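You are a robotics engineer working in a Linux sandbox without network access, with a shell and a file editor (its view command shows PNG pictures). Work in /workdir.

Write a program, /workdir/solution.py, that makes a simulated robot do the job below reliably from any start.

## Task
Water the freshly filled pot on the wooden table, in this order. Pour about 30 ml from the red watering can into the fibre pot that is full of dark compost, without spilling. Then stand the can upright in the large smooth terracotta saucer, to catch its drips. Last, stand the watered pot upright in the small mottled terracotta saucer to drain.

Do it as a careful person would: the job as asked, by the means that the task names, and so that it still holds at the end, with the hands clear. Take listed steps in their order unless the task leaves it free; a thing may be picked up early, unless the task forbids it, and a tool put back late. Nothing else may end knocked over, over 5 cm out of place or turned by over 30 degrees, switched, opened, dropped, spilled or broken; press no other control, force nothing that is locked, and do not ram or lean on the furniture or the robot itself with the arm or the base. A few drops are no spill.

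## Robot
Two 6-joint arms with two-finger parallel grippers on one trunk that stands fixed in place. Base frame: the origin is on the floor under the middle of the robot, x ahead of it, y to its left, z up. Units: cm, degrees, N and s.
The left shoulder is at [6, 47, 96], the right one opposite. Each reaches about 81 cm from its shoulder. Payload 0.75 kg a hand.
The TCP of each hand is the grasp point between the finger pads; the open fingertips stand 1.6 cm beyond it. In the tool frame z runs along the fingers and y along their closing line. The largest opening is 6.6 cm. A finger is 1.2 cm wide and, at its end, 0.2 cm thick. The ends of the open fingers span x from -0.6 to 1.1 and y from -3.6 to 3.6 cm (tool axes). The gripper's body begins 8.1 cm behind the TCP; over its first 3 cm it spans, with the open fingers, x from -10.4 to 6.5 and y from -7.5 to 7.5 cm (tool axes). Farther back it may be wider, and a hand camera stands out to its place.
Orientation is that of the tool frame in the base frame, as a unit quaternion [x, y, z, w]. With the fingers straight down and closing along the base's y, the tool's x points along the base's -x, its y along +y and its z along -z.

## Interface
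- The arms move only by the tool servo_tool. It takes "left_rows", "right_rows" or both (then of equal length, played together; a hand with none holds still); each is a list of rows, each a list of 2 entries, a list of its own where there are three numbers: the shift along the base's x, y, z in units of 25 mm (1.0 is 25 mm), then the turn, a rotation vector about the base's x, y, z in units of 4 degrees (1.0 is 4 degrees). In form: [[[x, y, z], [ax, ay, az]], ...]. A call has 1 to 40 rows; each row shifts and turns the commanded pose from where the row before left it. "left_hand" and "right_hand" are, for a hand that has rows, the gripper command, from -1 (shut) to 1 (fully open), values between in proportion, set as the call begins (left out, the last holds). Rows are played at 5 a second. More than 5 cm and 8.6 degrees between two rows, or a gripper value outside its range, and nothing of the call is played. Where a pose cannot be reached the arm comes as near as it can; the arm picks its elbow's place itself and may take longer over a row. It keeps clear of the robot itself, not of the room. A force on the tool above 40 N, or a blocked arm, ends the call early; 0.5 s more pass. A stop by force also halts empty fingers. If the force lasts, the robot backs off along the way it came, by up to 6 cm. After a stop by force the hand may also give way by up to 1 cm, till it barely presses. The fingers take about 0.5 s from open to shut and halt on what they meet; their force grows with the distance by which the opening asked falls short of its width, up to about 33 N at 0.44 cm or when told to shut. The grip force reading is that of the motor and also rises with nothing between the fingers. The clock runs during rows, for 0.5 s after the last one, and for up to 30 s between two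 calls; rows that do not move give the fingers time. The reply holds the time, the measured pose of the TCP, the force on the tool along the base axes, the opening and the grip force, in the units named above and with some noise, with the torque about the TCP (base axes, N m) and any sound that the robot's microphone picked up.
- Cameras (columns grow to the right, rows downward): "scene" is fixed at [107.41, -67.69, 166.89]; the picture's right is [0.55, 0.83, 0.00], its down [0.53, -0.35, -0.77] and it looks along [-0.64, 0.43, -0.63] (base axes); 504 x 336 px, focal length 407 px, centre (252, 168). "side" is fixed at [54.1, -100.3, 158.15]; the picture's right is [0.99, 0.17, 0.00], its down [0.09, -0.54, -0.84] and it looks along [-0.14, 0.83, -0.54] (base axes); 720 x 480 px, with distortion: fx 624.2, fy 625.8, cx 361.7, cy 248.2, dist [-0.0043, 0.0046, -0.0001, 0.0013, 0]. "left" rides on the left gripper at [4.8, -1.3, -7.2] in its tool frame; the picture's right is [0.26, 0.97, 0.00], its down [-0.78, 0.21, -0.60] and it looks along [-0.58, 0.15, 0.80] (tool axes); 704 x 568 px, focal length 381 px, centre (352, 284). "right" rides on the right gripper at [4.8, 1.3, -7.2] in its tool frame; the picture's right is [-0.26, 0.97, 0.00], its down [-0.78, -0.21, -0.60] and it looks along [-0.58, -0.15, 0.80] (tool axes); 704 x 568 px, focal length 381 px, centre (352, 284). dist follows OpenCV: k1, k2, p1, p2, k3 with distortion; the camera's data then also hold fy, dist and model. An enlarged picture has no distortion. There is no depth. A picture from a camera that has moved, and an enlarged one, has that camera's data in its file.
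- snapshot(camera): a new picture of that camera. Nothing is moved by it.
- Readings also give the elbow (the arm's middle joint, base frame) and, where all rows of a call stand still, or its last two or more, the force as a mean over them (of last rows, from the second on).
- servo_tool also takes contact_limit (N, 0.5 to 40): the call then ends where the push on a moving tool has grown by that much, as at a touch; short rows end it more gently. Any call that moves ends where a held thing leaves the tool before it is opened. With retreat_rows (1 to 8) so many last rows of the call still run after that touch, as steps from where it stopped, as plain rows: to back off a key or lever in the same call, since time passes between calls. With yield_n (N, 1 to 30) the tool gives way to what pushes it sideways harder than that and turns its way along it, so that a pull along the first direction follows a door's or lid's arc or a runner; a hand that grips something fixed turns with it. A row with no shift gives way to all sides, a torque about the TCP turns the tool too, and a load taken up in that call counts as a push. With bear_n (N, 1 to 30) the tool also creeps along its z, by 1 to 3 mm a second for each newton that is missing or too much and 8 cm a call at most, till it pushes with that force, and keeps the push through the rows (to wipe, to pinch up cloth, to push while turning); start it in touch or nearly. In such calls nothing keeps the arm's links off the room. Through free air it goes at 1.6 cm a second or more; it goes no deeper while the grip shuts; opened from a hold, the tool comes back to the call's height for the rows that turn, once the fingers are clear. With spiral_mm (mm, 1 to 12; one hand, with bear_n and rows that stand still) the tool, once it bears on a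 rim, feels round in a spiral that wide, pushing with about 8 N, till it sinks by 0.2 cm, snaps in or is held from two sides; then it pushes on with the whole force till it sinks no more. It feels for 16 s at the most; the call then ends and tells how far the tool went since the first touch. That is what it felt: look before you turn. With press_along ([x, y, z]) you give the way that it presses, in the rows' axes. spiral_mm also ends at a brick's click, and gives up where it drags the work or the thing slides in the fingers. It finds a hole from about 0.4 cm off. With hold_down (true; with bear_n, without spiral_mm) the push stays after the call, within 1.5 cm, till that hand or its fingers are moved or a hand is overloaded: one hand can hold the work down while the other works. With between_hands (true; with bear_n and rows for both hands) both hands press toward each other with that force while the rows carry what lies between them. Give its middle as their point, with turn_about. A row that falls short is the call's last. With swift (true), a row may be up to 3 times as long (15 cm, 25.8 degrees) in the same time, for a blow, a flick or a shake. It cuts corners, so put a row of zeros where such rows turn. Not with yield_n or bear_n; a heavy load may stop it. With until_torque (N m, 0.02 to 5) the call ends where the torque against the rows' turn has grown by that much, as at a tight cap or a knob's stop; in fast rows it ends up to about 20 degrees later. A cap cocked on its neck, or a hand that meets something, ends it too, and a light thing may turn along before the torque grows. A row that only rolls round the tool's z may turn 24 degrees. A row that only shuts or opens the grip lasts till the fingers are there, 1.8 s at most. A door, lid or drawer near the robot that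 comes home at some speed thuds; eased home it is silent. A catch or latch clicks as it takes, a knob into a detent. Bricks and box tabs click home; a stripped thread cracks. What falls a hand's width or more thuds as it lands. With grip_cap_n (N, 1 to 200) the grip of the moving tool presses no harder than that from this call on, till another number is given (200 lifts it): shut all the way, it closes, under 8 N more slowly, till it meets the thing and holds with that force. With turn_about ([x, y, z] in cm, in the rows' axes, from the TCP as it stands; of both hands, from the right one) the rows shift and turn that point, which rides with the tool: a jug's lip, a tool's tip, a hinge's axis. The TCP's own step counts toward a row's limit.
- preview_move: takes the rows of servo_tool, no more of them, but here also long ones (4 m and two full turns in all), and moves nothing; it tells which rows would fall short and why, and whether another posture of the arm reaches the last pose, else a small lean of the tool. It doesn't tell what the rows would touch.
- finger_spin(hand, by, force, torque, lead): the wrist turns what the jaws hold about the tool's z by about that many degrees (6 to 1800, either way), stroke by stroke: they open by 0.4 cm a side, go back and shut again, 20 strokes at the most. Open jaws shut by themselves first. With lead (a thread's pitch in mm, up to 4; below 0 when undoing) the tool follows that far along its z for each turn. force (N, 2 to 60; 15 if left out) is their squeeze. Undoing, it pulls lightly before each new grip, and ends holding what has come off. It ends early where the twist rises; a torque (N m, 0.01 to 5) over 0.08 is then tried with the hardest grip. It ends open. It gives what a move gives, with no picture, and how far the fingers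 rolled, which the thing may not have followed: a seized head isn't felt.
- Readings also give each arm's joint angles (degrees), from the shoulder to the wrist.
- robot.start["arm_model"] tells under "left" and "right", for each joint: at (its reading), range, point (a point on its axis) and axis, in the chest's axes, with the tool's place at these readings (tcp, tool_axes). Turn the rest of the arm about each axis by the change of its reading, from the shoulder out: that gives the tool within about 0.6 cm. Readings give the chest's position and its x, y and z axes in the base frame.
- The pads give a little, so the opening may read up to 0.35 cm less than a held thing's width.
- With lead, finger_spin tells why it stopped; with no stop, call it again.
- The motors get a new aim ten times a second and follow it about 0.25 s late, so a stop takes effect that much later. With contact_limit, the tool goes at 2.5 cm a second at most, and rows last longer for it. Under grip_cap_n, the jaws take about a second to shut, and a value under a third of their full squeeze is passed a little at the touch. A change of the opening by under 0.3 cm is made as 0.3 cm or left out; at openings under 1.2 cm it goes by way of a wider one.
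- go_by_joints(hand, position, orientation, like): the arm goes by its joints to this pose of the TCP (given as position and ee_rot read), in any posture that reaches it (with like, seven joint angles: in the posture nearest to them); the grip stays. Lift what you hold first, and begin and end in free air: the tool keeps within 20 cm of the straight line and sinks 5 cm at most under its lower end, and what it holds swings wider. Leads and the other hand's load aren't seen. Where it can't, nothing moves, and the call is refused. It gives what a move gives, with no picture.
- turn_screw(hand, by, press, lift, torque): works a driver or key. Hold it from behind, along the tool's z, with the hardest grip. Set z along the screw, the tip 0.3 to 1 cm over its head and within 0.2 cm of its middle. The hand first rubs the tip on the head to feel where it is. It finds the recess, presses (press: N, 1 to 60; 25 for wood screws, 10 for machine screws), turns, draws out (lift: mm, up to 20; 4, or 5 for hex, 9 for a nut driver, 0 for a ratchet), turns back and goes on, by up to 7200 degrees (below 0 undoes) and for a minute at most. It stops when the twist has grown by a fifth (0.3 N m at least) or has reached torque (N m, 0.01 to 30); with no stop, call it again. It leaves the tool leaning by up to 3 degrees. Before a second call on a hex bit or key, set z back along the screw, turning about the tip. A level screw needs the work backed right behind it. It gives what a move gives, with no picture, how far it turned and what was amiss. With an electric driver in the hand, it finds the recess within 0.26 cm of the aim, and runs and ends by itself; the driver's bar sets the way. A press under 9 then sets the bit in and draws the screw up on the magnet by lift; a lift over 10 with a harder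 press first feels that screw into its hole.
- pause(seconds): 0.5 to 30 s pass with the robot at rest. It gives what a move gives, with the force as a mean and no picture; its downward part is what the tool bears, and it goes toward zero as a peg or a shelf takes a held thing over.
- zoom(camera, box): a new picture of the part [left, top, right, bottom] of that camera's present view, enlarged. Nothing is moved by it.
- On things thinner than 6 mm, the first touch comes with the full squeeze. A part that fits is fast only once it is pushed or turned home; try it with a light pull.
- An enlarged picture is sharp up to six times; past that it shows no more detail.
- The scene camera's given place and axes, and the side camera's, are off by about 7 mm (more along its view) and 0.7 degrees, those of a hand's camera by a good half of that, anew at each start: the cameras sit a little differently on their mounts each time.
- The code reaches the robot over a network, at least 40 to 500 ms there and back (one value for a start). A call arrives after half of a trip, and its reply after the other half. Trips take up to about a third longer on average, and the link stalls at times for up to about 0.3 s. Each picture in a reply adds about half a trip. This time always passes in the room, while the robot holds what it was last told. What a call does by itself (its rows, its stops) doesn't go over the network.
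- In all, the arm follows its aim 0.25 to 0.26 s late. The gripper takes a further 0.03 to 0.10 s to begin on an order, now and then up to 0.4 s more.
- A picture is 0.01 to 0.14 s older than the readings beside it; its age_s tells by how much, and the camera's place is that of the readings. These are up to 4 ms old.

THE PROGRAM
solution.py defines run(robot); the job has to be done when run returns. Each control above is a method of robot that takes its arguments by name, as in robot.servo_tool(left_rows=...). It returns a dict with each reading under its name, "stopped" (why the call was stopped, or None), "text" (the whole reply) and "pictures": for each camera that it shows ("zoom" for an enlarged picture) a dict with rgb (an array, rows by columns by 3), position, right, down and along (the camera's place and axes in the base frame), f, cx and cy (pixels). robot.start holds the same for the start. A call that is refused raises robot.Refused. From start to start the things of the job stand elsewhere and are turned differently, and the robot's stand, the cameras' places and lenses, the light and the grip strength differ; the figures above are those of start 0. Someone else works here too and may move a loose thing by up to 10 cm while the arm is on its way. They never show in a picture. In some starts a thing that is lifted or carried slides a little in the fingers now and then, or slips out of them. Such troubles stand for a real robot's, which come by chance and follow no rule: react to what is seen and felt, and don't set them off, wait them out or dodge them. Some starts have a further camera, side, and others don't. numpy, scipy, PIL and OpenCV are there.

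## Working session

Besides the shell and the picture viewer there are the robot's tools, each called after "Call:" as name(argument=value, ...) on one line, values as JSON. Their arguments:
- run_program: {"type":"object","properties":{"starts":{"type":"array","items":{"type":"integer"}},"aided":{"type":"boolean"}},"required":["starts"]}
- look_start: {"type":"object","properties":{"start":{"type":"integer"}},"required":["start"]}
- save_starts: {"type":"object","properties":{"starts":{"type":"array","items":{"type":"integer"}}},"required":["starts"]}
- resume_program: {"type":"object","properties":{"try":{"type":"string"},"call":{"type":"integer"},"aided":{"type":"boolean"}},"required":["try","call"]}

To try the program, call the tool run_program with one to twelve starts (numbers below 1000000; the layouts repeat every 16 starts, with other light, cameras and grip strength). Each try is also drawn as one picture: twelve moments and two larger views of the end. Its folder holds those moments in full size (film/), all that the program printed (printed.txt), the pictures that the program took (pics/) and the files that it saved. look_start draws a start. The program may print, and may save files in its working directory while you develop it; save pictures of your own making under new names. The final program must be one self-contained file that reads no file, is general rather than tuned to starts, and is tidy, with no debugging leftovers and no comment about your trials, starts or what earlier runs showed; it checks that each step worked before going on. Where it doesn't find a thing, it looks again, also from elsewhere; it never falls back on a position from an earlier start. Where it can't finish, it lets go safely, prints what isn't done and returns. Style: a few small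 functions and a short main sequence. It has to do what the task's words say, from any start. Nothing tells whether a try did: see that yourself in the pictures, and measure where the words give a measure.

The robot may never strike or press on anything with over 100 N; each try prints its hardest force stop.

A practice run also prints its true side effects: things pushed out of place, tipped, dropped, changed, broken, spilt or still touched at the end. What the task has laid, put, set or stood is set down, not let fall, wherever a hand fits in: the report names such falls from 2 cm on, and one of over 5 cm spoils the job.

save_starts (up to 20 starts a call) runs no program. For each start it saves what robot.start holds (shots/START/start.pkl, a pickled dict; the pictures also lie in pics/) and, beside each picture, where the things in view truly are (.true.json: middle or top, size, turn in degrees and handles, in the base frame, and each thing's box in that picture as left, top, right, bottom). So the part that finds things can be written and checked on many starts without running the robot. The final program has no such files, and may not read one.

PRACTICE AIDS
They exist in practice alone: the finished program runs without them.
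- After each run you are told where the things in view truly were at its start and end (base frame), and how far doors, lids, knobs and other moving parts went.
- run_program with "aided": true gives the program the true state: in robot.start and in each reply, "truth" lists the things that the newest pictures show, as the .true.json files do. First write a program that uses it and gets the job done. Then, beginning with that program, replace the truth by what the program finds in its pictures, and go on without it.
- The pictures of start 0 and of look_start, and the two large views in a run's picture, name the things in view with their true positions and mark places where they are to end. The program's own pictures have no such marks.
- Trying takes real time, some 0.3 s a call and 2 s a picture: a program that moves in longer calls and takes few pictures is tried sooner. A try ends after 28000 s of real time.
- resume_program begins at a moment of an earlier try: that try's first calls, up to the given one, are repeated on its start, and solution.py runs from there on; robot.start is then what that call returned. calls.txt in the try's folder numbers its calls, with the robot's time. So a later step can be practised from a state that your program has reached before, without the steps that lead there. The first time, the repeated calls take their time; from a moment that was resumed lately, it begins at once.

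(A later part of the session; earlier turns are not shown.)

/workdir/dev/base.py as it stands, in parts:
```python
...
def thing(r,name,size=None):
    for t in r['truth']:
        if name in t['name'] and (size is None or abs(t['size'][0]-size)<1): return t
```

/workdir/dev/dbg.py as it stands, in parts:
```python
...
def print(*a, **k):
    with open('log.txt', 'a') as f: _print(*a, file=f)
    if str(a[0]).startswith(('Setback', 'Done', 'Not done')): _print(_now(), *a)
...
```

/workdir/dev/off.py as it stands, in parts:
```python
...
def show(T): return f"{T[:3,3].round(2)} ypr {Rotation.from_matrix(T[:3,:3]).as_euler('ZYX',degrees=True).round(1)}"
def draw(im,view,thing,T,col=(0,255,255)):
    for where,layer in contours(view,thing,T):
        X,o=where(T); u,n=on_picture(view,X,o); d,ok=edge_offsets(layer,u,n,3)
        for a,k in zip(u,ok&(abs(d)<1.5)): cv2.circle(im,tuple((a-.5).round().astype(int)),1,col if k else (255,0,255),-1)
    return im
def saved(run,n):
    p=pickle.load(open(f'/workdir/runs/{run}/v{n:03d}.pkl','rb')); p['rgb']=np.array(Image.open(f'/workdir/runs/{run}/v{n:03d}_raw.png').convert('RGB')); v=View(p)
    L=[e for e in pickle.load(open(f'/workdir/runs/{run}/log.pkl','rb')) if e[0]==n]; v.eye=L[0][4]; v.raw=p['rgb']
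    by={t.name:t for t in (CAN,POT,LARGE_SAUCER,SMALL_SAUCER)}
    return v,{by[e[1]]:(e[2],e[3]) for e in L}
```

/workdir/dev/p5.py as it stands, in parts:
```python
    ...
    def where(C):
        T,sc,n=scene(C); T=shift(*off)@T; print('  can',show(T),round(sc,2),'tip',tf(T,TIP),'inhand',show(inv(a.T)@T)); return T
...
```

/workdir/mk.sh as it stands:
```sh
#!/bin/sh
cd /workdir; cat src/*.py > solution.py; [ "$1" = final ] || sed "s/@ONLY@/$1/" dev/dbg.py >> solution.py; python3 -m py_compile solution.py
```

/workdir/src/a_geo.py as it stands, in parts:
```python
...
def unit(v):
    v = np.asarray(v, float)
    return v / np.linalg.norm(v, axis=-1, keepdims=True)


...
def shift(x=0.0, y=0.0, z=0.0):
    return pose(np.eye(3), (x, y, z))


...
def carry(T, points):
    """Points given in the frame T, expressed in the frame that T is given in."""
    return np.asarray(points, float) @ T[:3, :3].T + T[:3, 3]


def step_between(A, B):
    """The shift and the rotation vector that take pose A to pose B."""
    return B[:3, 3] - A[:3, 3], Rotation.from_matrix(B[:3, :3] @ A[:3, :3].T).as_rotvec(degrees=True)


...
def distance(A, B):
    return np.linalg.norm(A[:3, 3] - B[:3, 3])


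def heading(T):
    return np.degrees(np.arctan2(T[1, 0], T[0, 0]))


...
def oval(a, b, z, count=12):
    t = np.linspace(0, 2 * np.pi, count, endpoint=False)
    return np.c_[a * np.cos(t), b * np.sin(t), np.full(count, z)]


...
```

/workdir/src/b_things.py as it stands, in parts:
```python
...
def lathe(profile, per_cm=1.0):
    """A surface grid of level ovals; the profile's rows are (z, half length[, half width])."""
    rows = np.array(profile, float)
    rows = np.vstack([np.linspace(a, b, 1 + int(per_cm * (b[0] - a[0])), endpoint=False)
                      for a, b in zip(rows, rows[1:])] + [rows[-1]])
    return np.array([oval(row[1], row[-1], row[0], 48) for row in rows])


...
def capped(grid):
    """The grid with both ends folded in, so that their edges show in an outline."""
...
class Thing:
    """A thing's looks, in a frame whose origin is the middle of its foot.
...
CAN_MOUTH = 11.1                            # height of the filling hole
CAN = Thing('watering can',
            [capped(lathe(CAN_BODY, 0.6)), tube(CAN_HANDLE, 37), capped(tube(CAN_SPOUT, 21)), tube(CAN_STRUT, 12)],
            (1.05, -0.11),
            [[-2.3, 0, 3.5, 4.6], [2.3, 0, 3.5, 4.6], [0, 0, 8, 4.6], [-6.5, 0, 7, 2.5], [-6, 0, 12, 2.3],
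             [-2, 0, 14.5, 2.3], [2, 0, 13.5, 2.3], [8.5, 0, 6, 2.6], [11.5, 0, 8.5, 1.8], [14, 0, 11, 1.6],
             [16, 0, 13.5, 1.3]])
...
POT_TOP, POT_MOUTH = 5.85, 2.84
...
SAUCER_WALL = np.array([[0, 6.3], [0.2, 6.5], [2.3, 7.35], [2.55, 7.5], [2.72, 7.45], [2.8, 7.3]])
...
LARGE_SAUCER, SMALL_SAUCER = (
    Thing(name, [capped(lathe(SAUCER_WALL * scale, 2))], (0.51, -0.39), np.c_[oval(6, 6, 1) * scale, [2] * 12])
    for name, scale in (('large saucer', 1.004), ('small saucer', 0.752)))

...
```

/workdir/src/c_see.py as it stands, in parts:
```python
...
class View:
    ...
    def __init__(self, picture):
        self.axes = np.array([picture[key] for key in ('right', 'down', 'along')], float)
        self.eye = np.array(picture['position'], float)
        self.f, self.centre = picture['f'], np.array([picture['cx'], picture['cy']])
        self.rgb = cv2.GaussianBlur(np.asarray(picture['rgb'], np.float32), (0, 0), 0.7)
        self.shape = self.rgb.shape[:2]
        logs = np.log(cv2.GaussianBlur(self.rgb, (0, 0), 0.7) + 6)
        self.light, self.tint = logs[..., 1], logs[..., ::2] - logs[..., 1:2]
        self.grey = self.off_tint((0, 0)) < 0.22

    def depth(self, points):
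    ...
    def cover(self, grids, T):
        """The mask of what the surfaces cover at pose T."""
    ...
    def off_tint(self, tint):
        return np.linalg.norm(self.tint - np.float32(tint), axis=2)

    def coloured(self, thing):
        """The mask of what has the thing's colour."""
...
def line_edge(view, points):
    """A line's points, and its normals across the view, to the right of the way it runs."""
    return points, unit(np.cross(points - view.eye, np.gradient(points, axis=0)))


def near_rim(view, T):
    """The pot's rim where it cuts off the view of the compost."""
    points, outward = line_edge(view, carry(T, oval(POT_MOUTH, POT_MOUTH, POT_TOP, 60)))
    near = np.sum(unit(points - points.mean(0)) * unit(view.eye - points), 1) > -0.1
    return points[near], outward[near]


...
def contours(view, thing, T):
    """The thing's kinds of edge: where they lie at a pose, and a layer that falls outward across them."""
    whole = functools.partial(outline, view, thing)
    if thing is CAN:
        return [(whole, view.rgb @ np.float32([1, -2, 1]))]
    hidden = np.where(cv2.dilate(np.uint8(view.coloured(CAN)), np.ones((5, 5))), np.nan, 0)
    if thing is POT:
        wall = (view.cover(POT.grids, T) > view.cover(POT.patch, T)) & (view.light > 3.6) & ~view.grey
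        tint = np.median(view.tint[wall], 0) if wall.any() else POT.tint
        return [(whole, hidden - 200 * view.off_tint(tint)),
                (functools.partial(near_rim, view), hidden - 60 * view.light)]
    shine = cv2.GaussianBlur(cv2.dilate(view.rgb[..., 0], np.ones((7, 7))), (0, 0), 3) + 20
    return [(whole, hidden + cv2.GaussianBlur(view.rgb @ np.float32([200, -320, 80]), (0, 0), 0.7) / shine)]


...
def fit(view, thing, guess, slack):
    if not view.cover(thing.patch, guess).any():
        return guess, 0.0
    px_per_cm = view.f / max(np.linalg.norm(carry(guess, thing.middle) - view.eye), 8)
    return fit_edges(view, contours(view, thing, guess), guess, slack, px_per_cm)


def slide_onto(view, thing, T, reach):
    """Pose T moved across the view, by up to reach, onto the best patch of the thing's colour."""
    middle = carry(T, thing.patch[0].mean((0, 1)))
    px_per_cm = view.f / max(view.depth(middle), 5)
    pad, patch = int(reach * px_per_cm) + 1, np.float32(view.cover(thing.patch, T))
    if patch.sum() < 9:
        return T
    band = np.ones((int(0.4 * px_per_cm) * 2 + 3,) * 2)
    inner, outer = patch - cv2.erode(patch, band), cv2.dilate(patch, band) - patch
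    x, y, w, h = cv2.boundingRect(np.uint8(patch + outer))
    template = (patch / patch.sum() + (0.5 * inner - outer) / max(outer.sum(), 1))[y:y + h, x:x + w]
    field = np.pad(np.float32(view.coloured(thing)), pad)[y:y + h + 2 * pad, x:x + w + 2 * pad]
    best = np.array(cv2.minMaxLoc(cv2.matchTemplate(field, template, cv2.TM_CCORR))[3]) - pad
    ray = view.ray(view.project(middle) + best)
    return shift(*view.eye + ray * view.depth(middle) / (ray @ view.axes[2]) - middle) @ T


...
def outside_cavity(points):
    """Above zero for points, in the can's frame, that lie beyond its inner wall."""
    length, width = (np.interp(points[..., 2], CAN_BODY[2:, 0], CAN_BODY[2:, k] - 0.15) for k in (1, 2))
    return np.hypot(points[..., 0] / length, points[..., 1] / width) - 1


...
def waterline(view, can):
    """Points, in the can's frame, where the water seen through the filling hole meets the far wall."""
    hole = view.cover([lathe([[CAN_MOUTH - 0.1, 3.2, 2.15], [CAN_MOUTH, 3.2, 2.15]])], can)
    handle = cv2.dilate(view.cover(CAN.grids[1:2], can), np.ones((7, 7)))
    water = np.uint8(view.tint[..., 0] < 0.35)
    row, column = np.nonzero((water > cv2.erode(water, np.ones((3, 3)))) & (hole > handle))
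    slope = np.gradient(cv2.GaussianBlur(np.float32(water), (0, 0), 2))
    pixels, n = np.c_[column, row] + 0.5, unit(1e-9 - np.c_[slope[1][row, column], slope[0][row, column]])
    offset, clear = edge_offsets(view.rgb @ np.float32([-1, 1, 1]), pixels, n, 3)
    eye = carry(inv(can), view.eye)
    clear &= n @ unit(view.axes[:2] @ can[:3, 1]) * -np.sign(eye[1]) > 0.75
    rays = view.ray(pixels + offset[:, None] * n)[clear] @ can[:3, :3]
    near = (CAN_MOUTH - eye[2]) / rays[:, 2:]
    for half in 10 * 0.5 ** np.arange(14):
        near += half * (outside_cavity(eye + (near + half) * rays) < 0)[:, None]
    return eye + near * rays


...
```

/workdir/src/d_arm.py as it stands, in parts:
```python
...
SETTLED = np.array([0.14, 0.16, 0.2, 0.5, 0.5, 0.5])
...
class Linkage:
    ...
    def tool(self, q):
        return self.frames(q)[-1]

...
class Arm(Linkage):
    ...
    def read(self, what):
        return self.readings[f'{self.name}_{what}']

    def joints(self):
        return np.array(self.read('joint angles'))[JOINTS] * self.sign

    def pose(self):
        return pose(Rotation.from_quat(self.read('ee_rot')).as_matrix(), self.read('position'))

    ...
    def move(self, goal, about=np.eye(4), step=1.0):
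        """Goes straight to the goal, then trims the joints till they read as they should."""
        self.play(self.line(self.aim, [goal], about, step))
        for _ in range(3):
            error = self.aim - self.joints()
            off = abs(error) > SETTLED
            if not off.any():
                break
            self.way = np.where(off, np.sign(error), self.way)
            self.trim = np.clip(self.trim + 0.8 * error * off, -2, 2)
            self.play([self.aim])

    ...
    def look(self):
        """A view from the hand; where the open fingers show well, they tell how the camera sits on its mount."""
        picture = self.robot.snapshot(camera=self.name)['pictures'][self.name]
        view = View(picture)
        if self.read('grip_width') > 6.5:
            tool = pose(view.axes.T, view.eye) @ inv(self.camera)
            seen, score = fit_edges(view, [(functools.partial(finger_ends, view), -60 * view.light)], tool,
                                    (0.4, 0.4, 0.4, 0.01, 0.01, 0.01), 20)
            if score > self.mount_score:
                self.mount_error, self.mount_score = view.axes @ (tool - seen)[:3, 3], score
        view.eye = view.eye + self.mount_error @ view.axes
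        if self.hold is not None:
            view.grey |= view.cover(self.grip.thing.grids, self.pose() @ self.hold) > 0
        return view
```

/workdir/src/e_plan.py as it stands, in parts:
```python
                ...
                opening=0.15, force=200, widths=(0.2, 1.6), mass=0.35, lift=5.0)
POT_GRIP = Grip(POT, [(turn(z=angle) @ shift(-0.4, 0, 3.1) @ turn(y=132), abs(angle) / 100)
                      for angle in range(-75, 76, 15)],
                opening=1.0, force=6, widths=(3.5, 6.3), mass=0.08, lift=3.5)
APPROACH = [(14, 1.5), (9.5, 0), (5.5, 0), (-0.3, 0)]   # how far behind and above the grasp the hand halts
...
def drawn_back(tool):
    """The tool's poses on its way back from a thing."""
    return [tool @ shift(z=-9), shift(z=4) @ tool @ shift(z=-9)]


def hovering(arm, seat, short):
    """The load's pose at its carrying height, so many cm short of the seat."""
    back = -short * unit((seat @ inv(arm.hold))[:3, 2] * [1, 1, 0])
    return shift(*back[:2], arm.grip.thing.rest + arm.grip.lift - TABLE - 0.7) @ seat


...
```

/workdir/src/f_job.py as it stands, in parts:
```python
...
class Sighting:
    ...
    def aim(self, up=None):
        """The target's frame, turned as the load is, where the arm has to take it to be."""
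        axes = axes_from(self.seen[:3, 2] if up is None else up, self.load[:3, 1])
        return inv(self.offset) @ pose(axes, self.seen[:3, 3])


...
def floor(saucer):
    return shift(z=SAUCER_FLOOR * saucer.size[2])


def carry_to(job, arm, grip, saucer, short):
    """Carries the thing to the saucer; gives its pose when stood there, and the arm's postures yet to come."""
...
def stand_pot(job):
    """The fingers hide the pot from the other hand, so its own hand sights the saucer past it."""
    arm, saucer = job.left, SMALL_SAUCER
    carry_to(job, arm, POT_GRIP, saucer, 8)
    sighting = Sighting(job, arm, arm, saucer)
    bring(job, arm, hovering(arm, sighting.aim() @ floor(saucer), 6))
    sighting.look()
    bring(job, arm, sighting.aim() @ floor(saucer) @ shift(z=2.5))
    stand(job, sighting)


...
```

```bash
cd /workdir && python3 - <<'EOF'
def sub(f,a,b):
    s=open(f).read(); assert s.count(a)==1,(f,a,s.count(a)); open(f,'w').write(s.replace(a,b))
sub('src/d_arm.py',"""            error = self.aim - self.joints()
            off = abs(error) > SETTLED
            if not off.any():
                break
            self.way = np.where(off, np.sign(error), self.way)
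            self.trim = np.clip(self.trim + 0.8 * error * off, -2, 2)
""","""            error = (self.aim - self.joints()) * (abs(self.aim - self.joints()) > SETTLED)
            if not error.any() or near(self.pose(), self.tool(self.aim), 0.22, 0.8):
                break
            self.way = np.clip(self.way + np.sign(error), -1, 1)
            self.trim = np.clip(self.trim + 0.6 * error, -2, 2)
""")
sub('src/a_geo.py',"""def heading(T):""","""def near(A, B, cm, degrees):
    return distance(A, B) < cm and np.linalg.norm(step_between(A, B)[1]) < degrees


def heading(T):""")
sub('src/c_see.py',"""    points, outward = line_edge(view, carry(T, oval(POT_MOUTH, POT_MOUTH, POT_TOP, 60)))
    near = np.sum(unit(points - points.mean(0)) * unit(view.eye - points), 1) > -0.1
    return points[near], outward[near]""","""    points, outward = line_edge(view, carry(T, oval(POT_MOUTH, POT_MOUTH, POT_TOP, 60)))
    front = np.sum(unit(points - points.mean(0)) * unit(view.eye - points), 1) > -0.1
    return points[front], outward[front]""")
sub('src/c_see.py',"""    near = (CAN_MOUTH - eye[2]) / rays[:, 2:]
    for half in 10 * 0.5 ** np.arange(14):
        near += half * (outside_cavity(eye + (near + half) * rays) < 0)[:, None]
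    return eye + near * rays""","""    length = (CAN_MOUTH - eye[2]) / rays[:, 2:]
    for half in 10 * 0.5 ** np.arange(14):
        length += half * (outside_cavity(eye + (length + half) * rays) < 0)[:, None]
    return eye + length * rays""")
sub('src/b_things.py',"""    Thing(name, [capped(lathe(SAUCER_WALL * scale, 2))], (0.51, -0.39), np.c_[oval(6, 6, 1) * scale, [2] * 12])
""","""    Thing(name, [capped(lathe(SAUCER_WALL * scale, 2))], (0.51, -0.39), np.c_[oval(6, 6, 1) * scale, [2] * 12],
          patch=[lathe(SAUCER_WALL[2:] * scale)])
""")
EOF
cat dev/t9.py; cat > dev/t21.py <<'EOF'
exec(open('/workdir/dev/off.py').read())
ims=[]
for run,n in [('021_start6',21),('021_start6',25),('021_start6',29),('021_start6',37),('021_start10',23),('021_start0',19),('021_start3',23),('021_start3',24)]:
    v,d=saved(run,n); g,T=d[SMALL_SAUCER]
    m=v.coloured(SMALL_SAUCER); im=v.raw[...,::-1].copy(); im[m]=im[m]//2+np.uint8([0,120,0]); im[v.grey]=im[v.grey]//2+np.uint8([100,0,0])
    S=slide_onto(v,SMALL_SAUCER,g,11); T,sc=fit(v,SMALL_SAUCER,S,(2,2,2,6,6,6)); print(show(S),show(T),sc)
    ims.append(cv2.resize(draw(im,v,SMALL_SAUCER,S)[:400],None,fx=.7,fy=.7))
cv2.imwrite('my/a.png',np.vstack([np.hstack(ims[:4]),np.hstack(ims[4:])]))
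EOF
python3 dev/t21.py
```

```text
exec(open('dev/off.py').read())
for i in range(20):
  tr=start_truth(i)
  for cam in ('scene','side'):
    v=View(load(f'shots/{i}/pics/000_{cam}.png')); s=f'{i} {cam:5}'; t0=time.time()
    for th in (CAN,POT,LARGE_SAUCER,SMALL_SAUCER):
        g=guesses(v,th); r=[fit(v,th,T,(3,3,.3,.7,.7,20)) for T in g]
        s+=' | '+' '.join('%.1f(%.2f)'%(distance(T,tr[th]),sc) for T,sc in r)
        if th is CAN and r: s+=' a%.0f'%((heading(max(r,key=lambda x:x[1])[0])-heading(tr[th])+180)%360-180)
    print(s,'%.1fs'%(time.time()-t0))
[62.48 21.6  85.86] ypr [0. 0. 0.] [63.98 21.39 85.29] ypr [-0.2 -6.7  5.3] 0.36065573770491804
[64.06 11.11 85.04] ypr [0. 0. 0.] [64.06 11.11 85.04] ypr [0. 0. 0.] 0.0
[62.44 21.81 85.85] ypr [0. 0. 0.] [62.74 21.66 85.68] ypr [-0.1 -2.7  6.5] 0.3076923076923077
[62.46 21.85 85.97] ypr [0. 0. 0.] [62.95 21.2  86.04] ypr [-0.1 -8.7  2.5] 0.21428571428571427
[59.74 25.04 87.05] ypr [0. 0. 0.] [60.91 25.42 85.57] ypr [-0.  -0.7  2. ] 0.6567164179104478
[61.44 25.93 83.89] ypr [0. 0. 0.] [60.58 26.39 84.93] ypr [ 0.  -4.9  0.1] 0.41818181818181815
[61.71 23.95 85.59] ypr [0. 0. 0.] [61.03 24.07 86.16] ypr [0.1 0.1 2.5] 0.5333333333333333
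[61.12 23.92 86.64] ypr [0.1 0.1 2.6] [61.96 24.16 85.74] ypr [ 0.  -1.6  2.3] 0.5454545454545454
```

View /workdir/my/a.png

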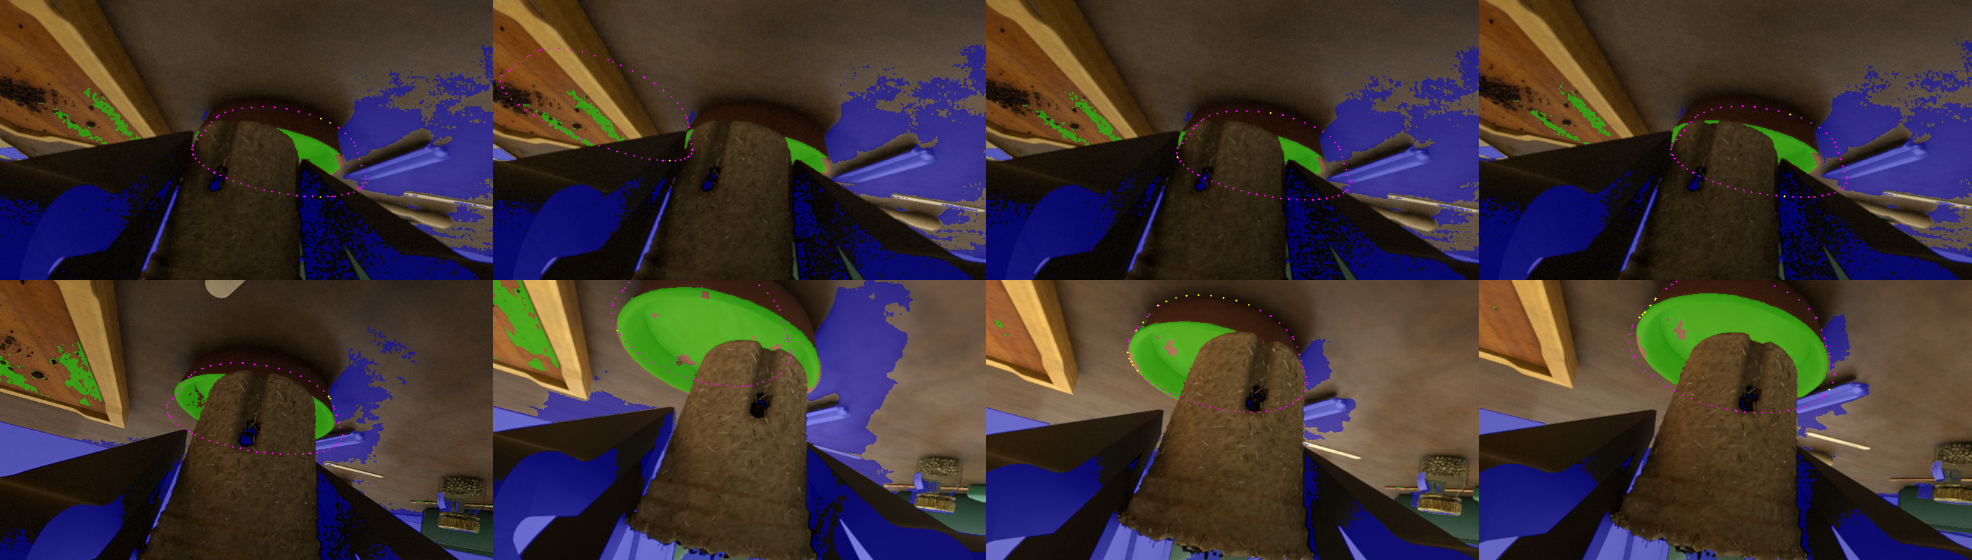

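```bash
cd /workdir && python3 - <<'EOF'
def sub(f,a,b):
    s=open(f).read(); assert s.count(a)==1,(f,a,s.count(a)); open(f,'w').write(s.replace(a,b))
sub('src/c_see.py',"""        self.grey = self.off_tint((0, 0)) < 0.22
""","""        self.grey, self.behind_load = self.off_tint((0, 0)) < 0.22, np.zeros(self.shape, bool)
""")
sub('src/c_see.py',"""    hidden = np.where(cv2.dilate(np.uint8(view.coloured(CAN)), np.ones((5, 5))), np.nan, 0)
""","""    hidden = np.where(cv2.dilate(np.uint8(view.coloured(CAN) | view.behind_load), np.ones((5, 5))), np.nan, 0)
""")
sub('src/c_see.py',"""    field = np.pad(np.float32(view.coloured(thing)), pad)[y:y + h + 2 * pad, x:x + w + 2 * pad]
""","""    field = np.float32(np.where(view.behind_load, 0.4, view.coloured(thing)))
    field = np.pad(field, pad)[y:y + h + 2 * pad, x:x + w + 2 * pad]
""")
sub('src/d_arm.py',"view.grey |= view.cover(self.grip.thing.grids, self.pose() @ self.hold) > 0","view.behind_load = view.cover(self.grip.thing.grids, self.pose() @ self.hold) > 0")
sub('src/e_plan.py',"shift(-0.4, 0, 3.1)","shift(-0.4, 0, 3.6)")
sub('src/e_plan.py',"mass=0.08, lift=3.5","mass=0.08, lift=4.0")
sub('src/e_plan.py',"return [tool @ shift(z=-9), shift(z=4) @ tool @ shift(z=-9)]","return [tool @ shift(z=-9), shift(z=1.5) @ tool @ shift(z=-12)]")
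sub('src/f_job.py',"carry_to(job, arm, POT_GRIP, saucer, 8)","carry_to(job, arm, POT_GRIP, saucer, 6 + (0, -1.5, 1.5)[job.setbacks % 3])")
sub('src/f_job.py',"hovering(arm, sighting.aim() @ floor(saucer), 6))","hovering(arm, sighting.aim() @ floor(saucer), 6.5))")
EOF
python3 dev/t9.py | cut -c1-170 | head -40;  (for r in "range(0,8)" "range(8,16)"; do OMP_NUM_THREADS=1 python3 dev/fake.py "$r" v > "/tmp/fake_$r.txt" 2>&1 & done; wait); cat "/tmp/fake_range(0,8).txt" "/tmp/fake_range(8,16).txt" | grep  "Setb\|Not\|Err\|seat" | cut -c1-150; ./mk.sh
```

```text
0 scene | 1.0(0.98) 2.4(0.48) 1.0(0.36) a-1 | 1.8(0.83) | 1.2(0.79) 59.3(0.30) | 2.0(1.00) 54.9(0.32) 0.3s
0 side  | 1.1(0.49) 0.8(0.92) 1.1(0.50) a0 | 1.8(0.80) 8.0(0.30) 60.3(0.43) | 0.8(0.78) 57.2(0.30) | 2.4(0.77) 55.6(0.26) 0.6s
1 scene | 1.8(0.91) 1.9(0.91) 2.0(0.29) a-0 | 1.2(0.69) 6.3(0.41) 25.0(0.17) | 1.8(0.98) 51.7(0.34) | 1.0(0.97) 53.1(0.32) 0.4s
1 side  | 1.6(0.95) 1.5(0.94) 1.6(0.96) a0 | 1.7(0.72) 5.1(0.28) 23.4(0.00) | 1.3(0.92) 49.8(0.32) | 1.9(1.00) 49.0(0.21) 0.6s
2 scene | 1.2(0.96) 1.6(0.50) 1.2(0.96) a-0 | 1.1(0.84) 54.3(0.00) 34.7(0.35) | 1.4(0.85) 41.2(0.20) | 1.5(0.89) 41.6(0.30) 0.3s
2 side  | 0.7(1.00) 0.7(1.00) 0.9(0.30) a0 | 0.9(0.87) 9.0(0.34) 17.5(0.11) | 0.9(0.81) 43.0(0.14) | 0.4(0.80) 41.2(0.00) 0.6s
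3 scene | 1.3(0.99) 1.5(0.74) 1.5(0.49) a0 | 0.9(0.74) 45.3(0.13) | 1.3(0.82) 48.6(0.22) | 1.4(0.91) 53.2(0.35) 0.3s
3 side  | 0.5(0.94) 0.6(0.47) 0.8(0.40) a-0 | 0.3(0.67) 6.4(0.14) | 0.7(0.97) 54.0(0.26) | 0.5(1.00) 53.8(0.27) 0.5s
4 scene | 1.8(0.99) 1.9(0.60) 0.9(0.53) a-1 | 31.8(0.37) 40.6(0.17) 40.3(0.29) | 1.3(0.91) 46.1(0.40) | 1.3(1.00) 48.3(0.28) 0.4s
4 side  | 1.4(0.96) 1.2(0.34) 1.4(0.96) a-0 | 0.9(0.68) 7.6(0.39) 48.9(0.09) | 0.6(0.96) 50.3(0.27) | 0.8(0.86) 49.8(0.32) 0.7s
5 scene | 0.9(0.95) 0.7(0.50) 0.9(0.32) a-0 | 1.2(0.70) 9.5(0.17) | 1.7(0.93) 38.8(0.24) | 0.8(1.00) 37.9(0.38) 0.4s
5 side  | 0.6(0.99) 0.5(0.99) 0.7(0.32) a-0 | 0.8(0.91) 9.0(0.28) | 0.7(0.78) 39.9(0.25) | 0.3(0.83) 37.8(0.24) 0.5s
6 scene | 1.2(0.91) 1.3(0.51) 1.2(0.54) a-1 | 1.0(0.69) 6.0(0.26) | 0.8(0.89) 51.0(0.33) | 1.5(1.00) 53.8(0.51) 0.3s
6 side  | 0.6(0.97) 0.5(0.96) 0.4(0.35) a-0 | 0.7(0.70) 26.8(0.00) 29.9(0.00) | 0.1(0.99) 56.5(0.38) | 0.7(1.00) 54.8(0.50) 0.6s
7 scene | 1.3(0.93) 1.3(0.49) 1.4(0.92) a-1 | 1.5(0.77) 28.1(0.00) 60.3(0.00) | 1.2(0.99) 52.0(0.30) | 1.7(1.00) 52.5(0.39) 32.2(0.00) 0.5s
7 side  | 0.6(0.98) 0.6(0.87) 0.6(0.54) a-0 | 1.0(0.73) 9.0(0.30) 48.9(0.08) | 0.6(0.81) 52.2(0.24) | 1.5(0.91) 50.2(0.24) 0.8s
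8 scene | 1.2(0.99) 1.5(0.51) 1.2(0.35) a-0 | 1.7(0.80) 31.6(0.28) 10.6(0.26) | 0.8(0.87) 40.2(0.47) | 1.7(0.79) 41.8(0.33) 0.4s
8 side  | 0.9(0.96) 0.8(0.95) 0.9(0.95) a-0 | 1.3(0.92) 10.5(0.30) 15.8(0.08) | 37.6(0.19) 1.0(0.94) | 1.0(0.88) 38.0(0.65) 38.2(0.60) 0.8s
9 scene | 2.6(0.98) 3.3(0.52) 2.6(0.51) a1 | 2.2(0.85) 7.3(0.41) | 2.6(0.78) 56.4(0.27) | 2.6(0.98) 57.6(0.36) 0.4s
9 side  | 1.1(0.98) 1.1(0.99) 1.2(0.98) a0 | 0.7(0.90) 6.0(0.27) 26.4(0.16) | 1.2(0.98) 56.5(0.20) | 0.6(0.94) 57.6(0.26) 0.6s
10 scene | 0.6(0.96) 0.9(0.47) 0.7(0.47) a-0 | 0.6(0.57) 53.4(0.00) 25.8(0.00) | 0.7(0.93) 44.0(0.34) | 0.5(1.00) 46.6(0.26) 0.6s
10 side  | 1.1(0.99) 1.5(0.77) 1.8(0.49) a-0 | 1.7(0.81) 10.8(0.34) 41.6(0.11) | 1.2(0.88) 44.6(0.23) | 1.9(0.83) 46.3(0.22) 1.0s
11 scene | 0.9(1.00) 0.9(1.00) 0.9(1.00) a1 | 1.3(0.90) 10.5(0.38) | 1.5(0.95) 49.7(0.24) | 1.1(0.92) 53.0(0.50) 0.5s
11 side  | 1.5(0.96) 1.5(0.71) 1.9(0.90) a-1 | 1.2(0.84) 5.9(0.29) 36.4(0.30) | 1.6(0.83) 49.7(0.29) | 1.1(0.94) 50.8(0.21) 1.0s
12 scene | 0.4(0.97) 1.0(0.24) 0.4(0.27) a-0 | 0.5(0.74) 6.4(0.44) | 0.5(1.00) 47.4(0.29) | 0.3(0.85) 47.0(0.29) 0.6s
12 side  | 0.7(0.99) 0.3(0.65) 0.7(0.99) a-0 | 0.2(0.72) 9.6(0.24) 34.9(0.00) | 0.7(0.86) 43.4(0.20) | 0.3(0.82) 47.2(0.30) 1.0s
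13 scene | 0.2(0.97) 0.5(0.27) 0.2(0.96) a-0 | 0.3(0.77) 7.1(0.37) | 0.3(0.98) 47.0(0.31) | 0.1(0.94) 48.8(0.52) 0.6s
13 side  | 0.9(0.93) 0.9(0.46) 0.8(0.43) a-0 | 1.1(0.63) 2.9(0.18) 6.9(0.35) | 1.0(0.92) 46.8(0.25) | 0.9(0.92) 46.0(0.35) 1.1s
14 scene | 2.0(0.92) 2.0(0.69) 1.6(0.74) a-0 | 2.3(0.83) | 1.8(0.98) 50.5(0.38) | 2.8(0.98) 52.1(0.25) 0.5s
14 side  | 0.7(0.97) 0.6(0.36) 0.5(0.26) a-1 | 1.1(0.75) 7.1(0.24) | 0.4(0.83) 49.9(0.26) | 1.2(0.78) 54.8(0.25) 0.9s
15 scene | 0.7(0.95) 0.6(0.94) 1.5(0.27) a-1 | 1.4(0.74) 7.5(0.51) | 0.8(0.96) 55.5(0.44) | 1.3(1.00) 56.7(0.21) 0.6s
15 side  | 0.3(0.94) 0.3(0.99) 0.5(0.40) a-0 | 0.4(0.87) 36.8(0.00) 7.6(0.25) | 0.3(0.95) 56.5(0.26) | 0.2(0.93) 56.4(0.27) 1.0s
16 scene | 1.2(0.90) 1.2(0.90) 1.2(0.62) a-1 | 1.3(0.68) 35.6(0.57) | 1.5(1.00) 58.6(0.26) | 1.3(1.00) 54.7(0.38) 0.4s
16 side  | 2.1(0.97) 1.7(0.54) 2.1(0.30) a0 | 2.1(0.80) 8.2(0.24) 40.6(0.20) | 2.2(0.91) 57.1(0.25) | 2.2(1.00) 57.8(0.42) 0.6s
17 scene | 0.7(0.94) 1.2(0.37) 0.4(0.24) a-0 | 0.2(0.66) 6.9(0.32) 22.4(0.17) | 0.6(1.00) 52.8(0.31) | 0.1(1.00) 52.4(0.29) 0.3s
17 side  | 1.5(0.86) 1.8(0.89) 1.6(0.73) a3 | 2.1(0.86) 5.9(0.42) | 1.8(0.69) 51.6(0.42) | 2.8(0.95) 50.0(0.18) 0.6s
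18 scene | 1.9(0.99) 1.9(0.53) 1.8(0.99) a-1 | 2.1(0.89) 8.5(0.30) 9.2(0.25) | 2.5(0.82) 45.4(0.38) | 1.9(0.94) 42.1(0.36) 0.5s
18 side  | 1.3(0.96) 1.3(0.94) 1.4(0.26) a0 | 1.6(0.69) 50.6(0.11) 8.5(0.31) | 1.6(0.87) 42.8(0.30) | 1.1(0.98) 40.7(0.33) 0.9s
19 scene | 1.7(0.93) 2.2(0.42) 1.9(0.47) a-1 | 2.3(0.78) 36.8(0.27) 9.4(0.43) | 1.3(0.90) 50.6(0.26) | 3.3(0.94) 51.2(0.33) 0.4s
19 side  | 1.2(0.97) 1.3(0.50) 1.6(0.51) a-0 | 0.6(0.69) 6.2(0.15) 35.6(0.13) | 1.1(0.89) 53.6(0.26) | 0.7(1.00) 54.6(0.29) 0.7s
    plan_seat 0.1s az 100 q [  32.   -6.  139. -149.   47.   84.] n 14
    plan_seat 0.2s az 15 q [-37.  17. 104.  60.  42. -93.] n 11
    plan_seat 0.2s az -20 q [ 24.  -6. 139. -56. -60. -69.] n 17
    plan_seat 0.2s az 15 q [ -43.    7.  119.   64.   44. -103.] n 11
    plan_seat 0.2s az 170 q [ 10.  14. 112. -78. -74. -22.] n 16
    plan_seat 0.3s az 15 q [-42.  21.  99.  58.  36. -84.] n 11
    plan_seat 0.2s az -30 q [ 13.   1. 131. -58. -60. -67.] n 18
    plan_seat 0.2s az 15 q [-39.  24.  93.  57.  46. -89.] n 11
    plan_seat 0.2s az -15 q [ 15.   2. 130. -69. -68. -62.] n 17
    plan_seat 0.3s az 15 q [-40.  24.  94.  57.  47. -90.] n 11
    plan_seat 0.2s az -15 q [ 27.   5. 125. -60. -59. -65.] n 12
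    plan_seat 0.2s az 15 q [-47.  19. 102.  59.  50. -98.] n 10
    plan_seat 0.2s az -35 q [ -0.  -1. 133. -65. -65. -64.] n 18
    plan_seat 0.1s az 30 q [-37.  30.  84.  50.  36. -70.] n 11
    plan_seat 0.2s az -10 q [ 21.   4. 127. -69. -67. -61.] n 13
    plan_seat 0.2s az 15 q [-32.  18. 103.  60.  39. -89.] n 11
    plan_seat 0.2s az 5 q [ 31.  13. 113. -74. -69. 124.] n 16
    plan_seat 0.1s az 15 q [ -41.   11.  114.   63.   44. -100.] n 10
    plan_seat 0.1s az 140 q [-12.  -4. 137. -70. -70. -31.] n 14
    plan_seat 0.2s az 15 q [-46.  16. 106.  61.  38. -90.] n 12
    plan_seat 0.2s az -15 q [ 12.  10. 118. -72. -69. -58.] n 17
    plan_seat 0.1s az 30 q [-40.  25.  91.  56.  47. -89.] n 10
    plan_seat 0.1s az 105 q [  58.   -8.  142. -126.   58.   70.] n 9
    plan_seat 0.1s az 15 q [ -43.    9.  116.   63.   45. -102.] n 10
    plan_seat 0.3s az -20 q [ 18.   0. 132. -63. -63. -65.] n 15
    plan_seat 0.2s az 15 q [-47.  17. 104.  59.  50. -99.] n 11
    plan_seat 0.2s az -15 q [ 10.  10. 118. -74. -71. -57.] n 18
    plan_seat 0.3s az 30 q [-42.  24.  93.  57.  48. -91.] n 10
    plan_seat 0.2s az -35 q [  4.  -1. 133. -62. -62. -65.] n 17
    plan_seat 0.2s az 30 q [-37.  25.  92.  54.  34. -76.] n 12
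    plan_seat 0.1s az 150 q [  1.  -3. 136. -68. -68. 149.] n 14
    plan_seat 0.1s az 15 q [-44.  18. 104.  60.  47. -97.] n 11
```

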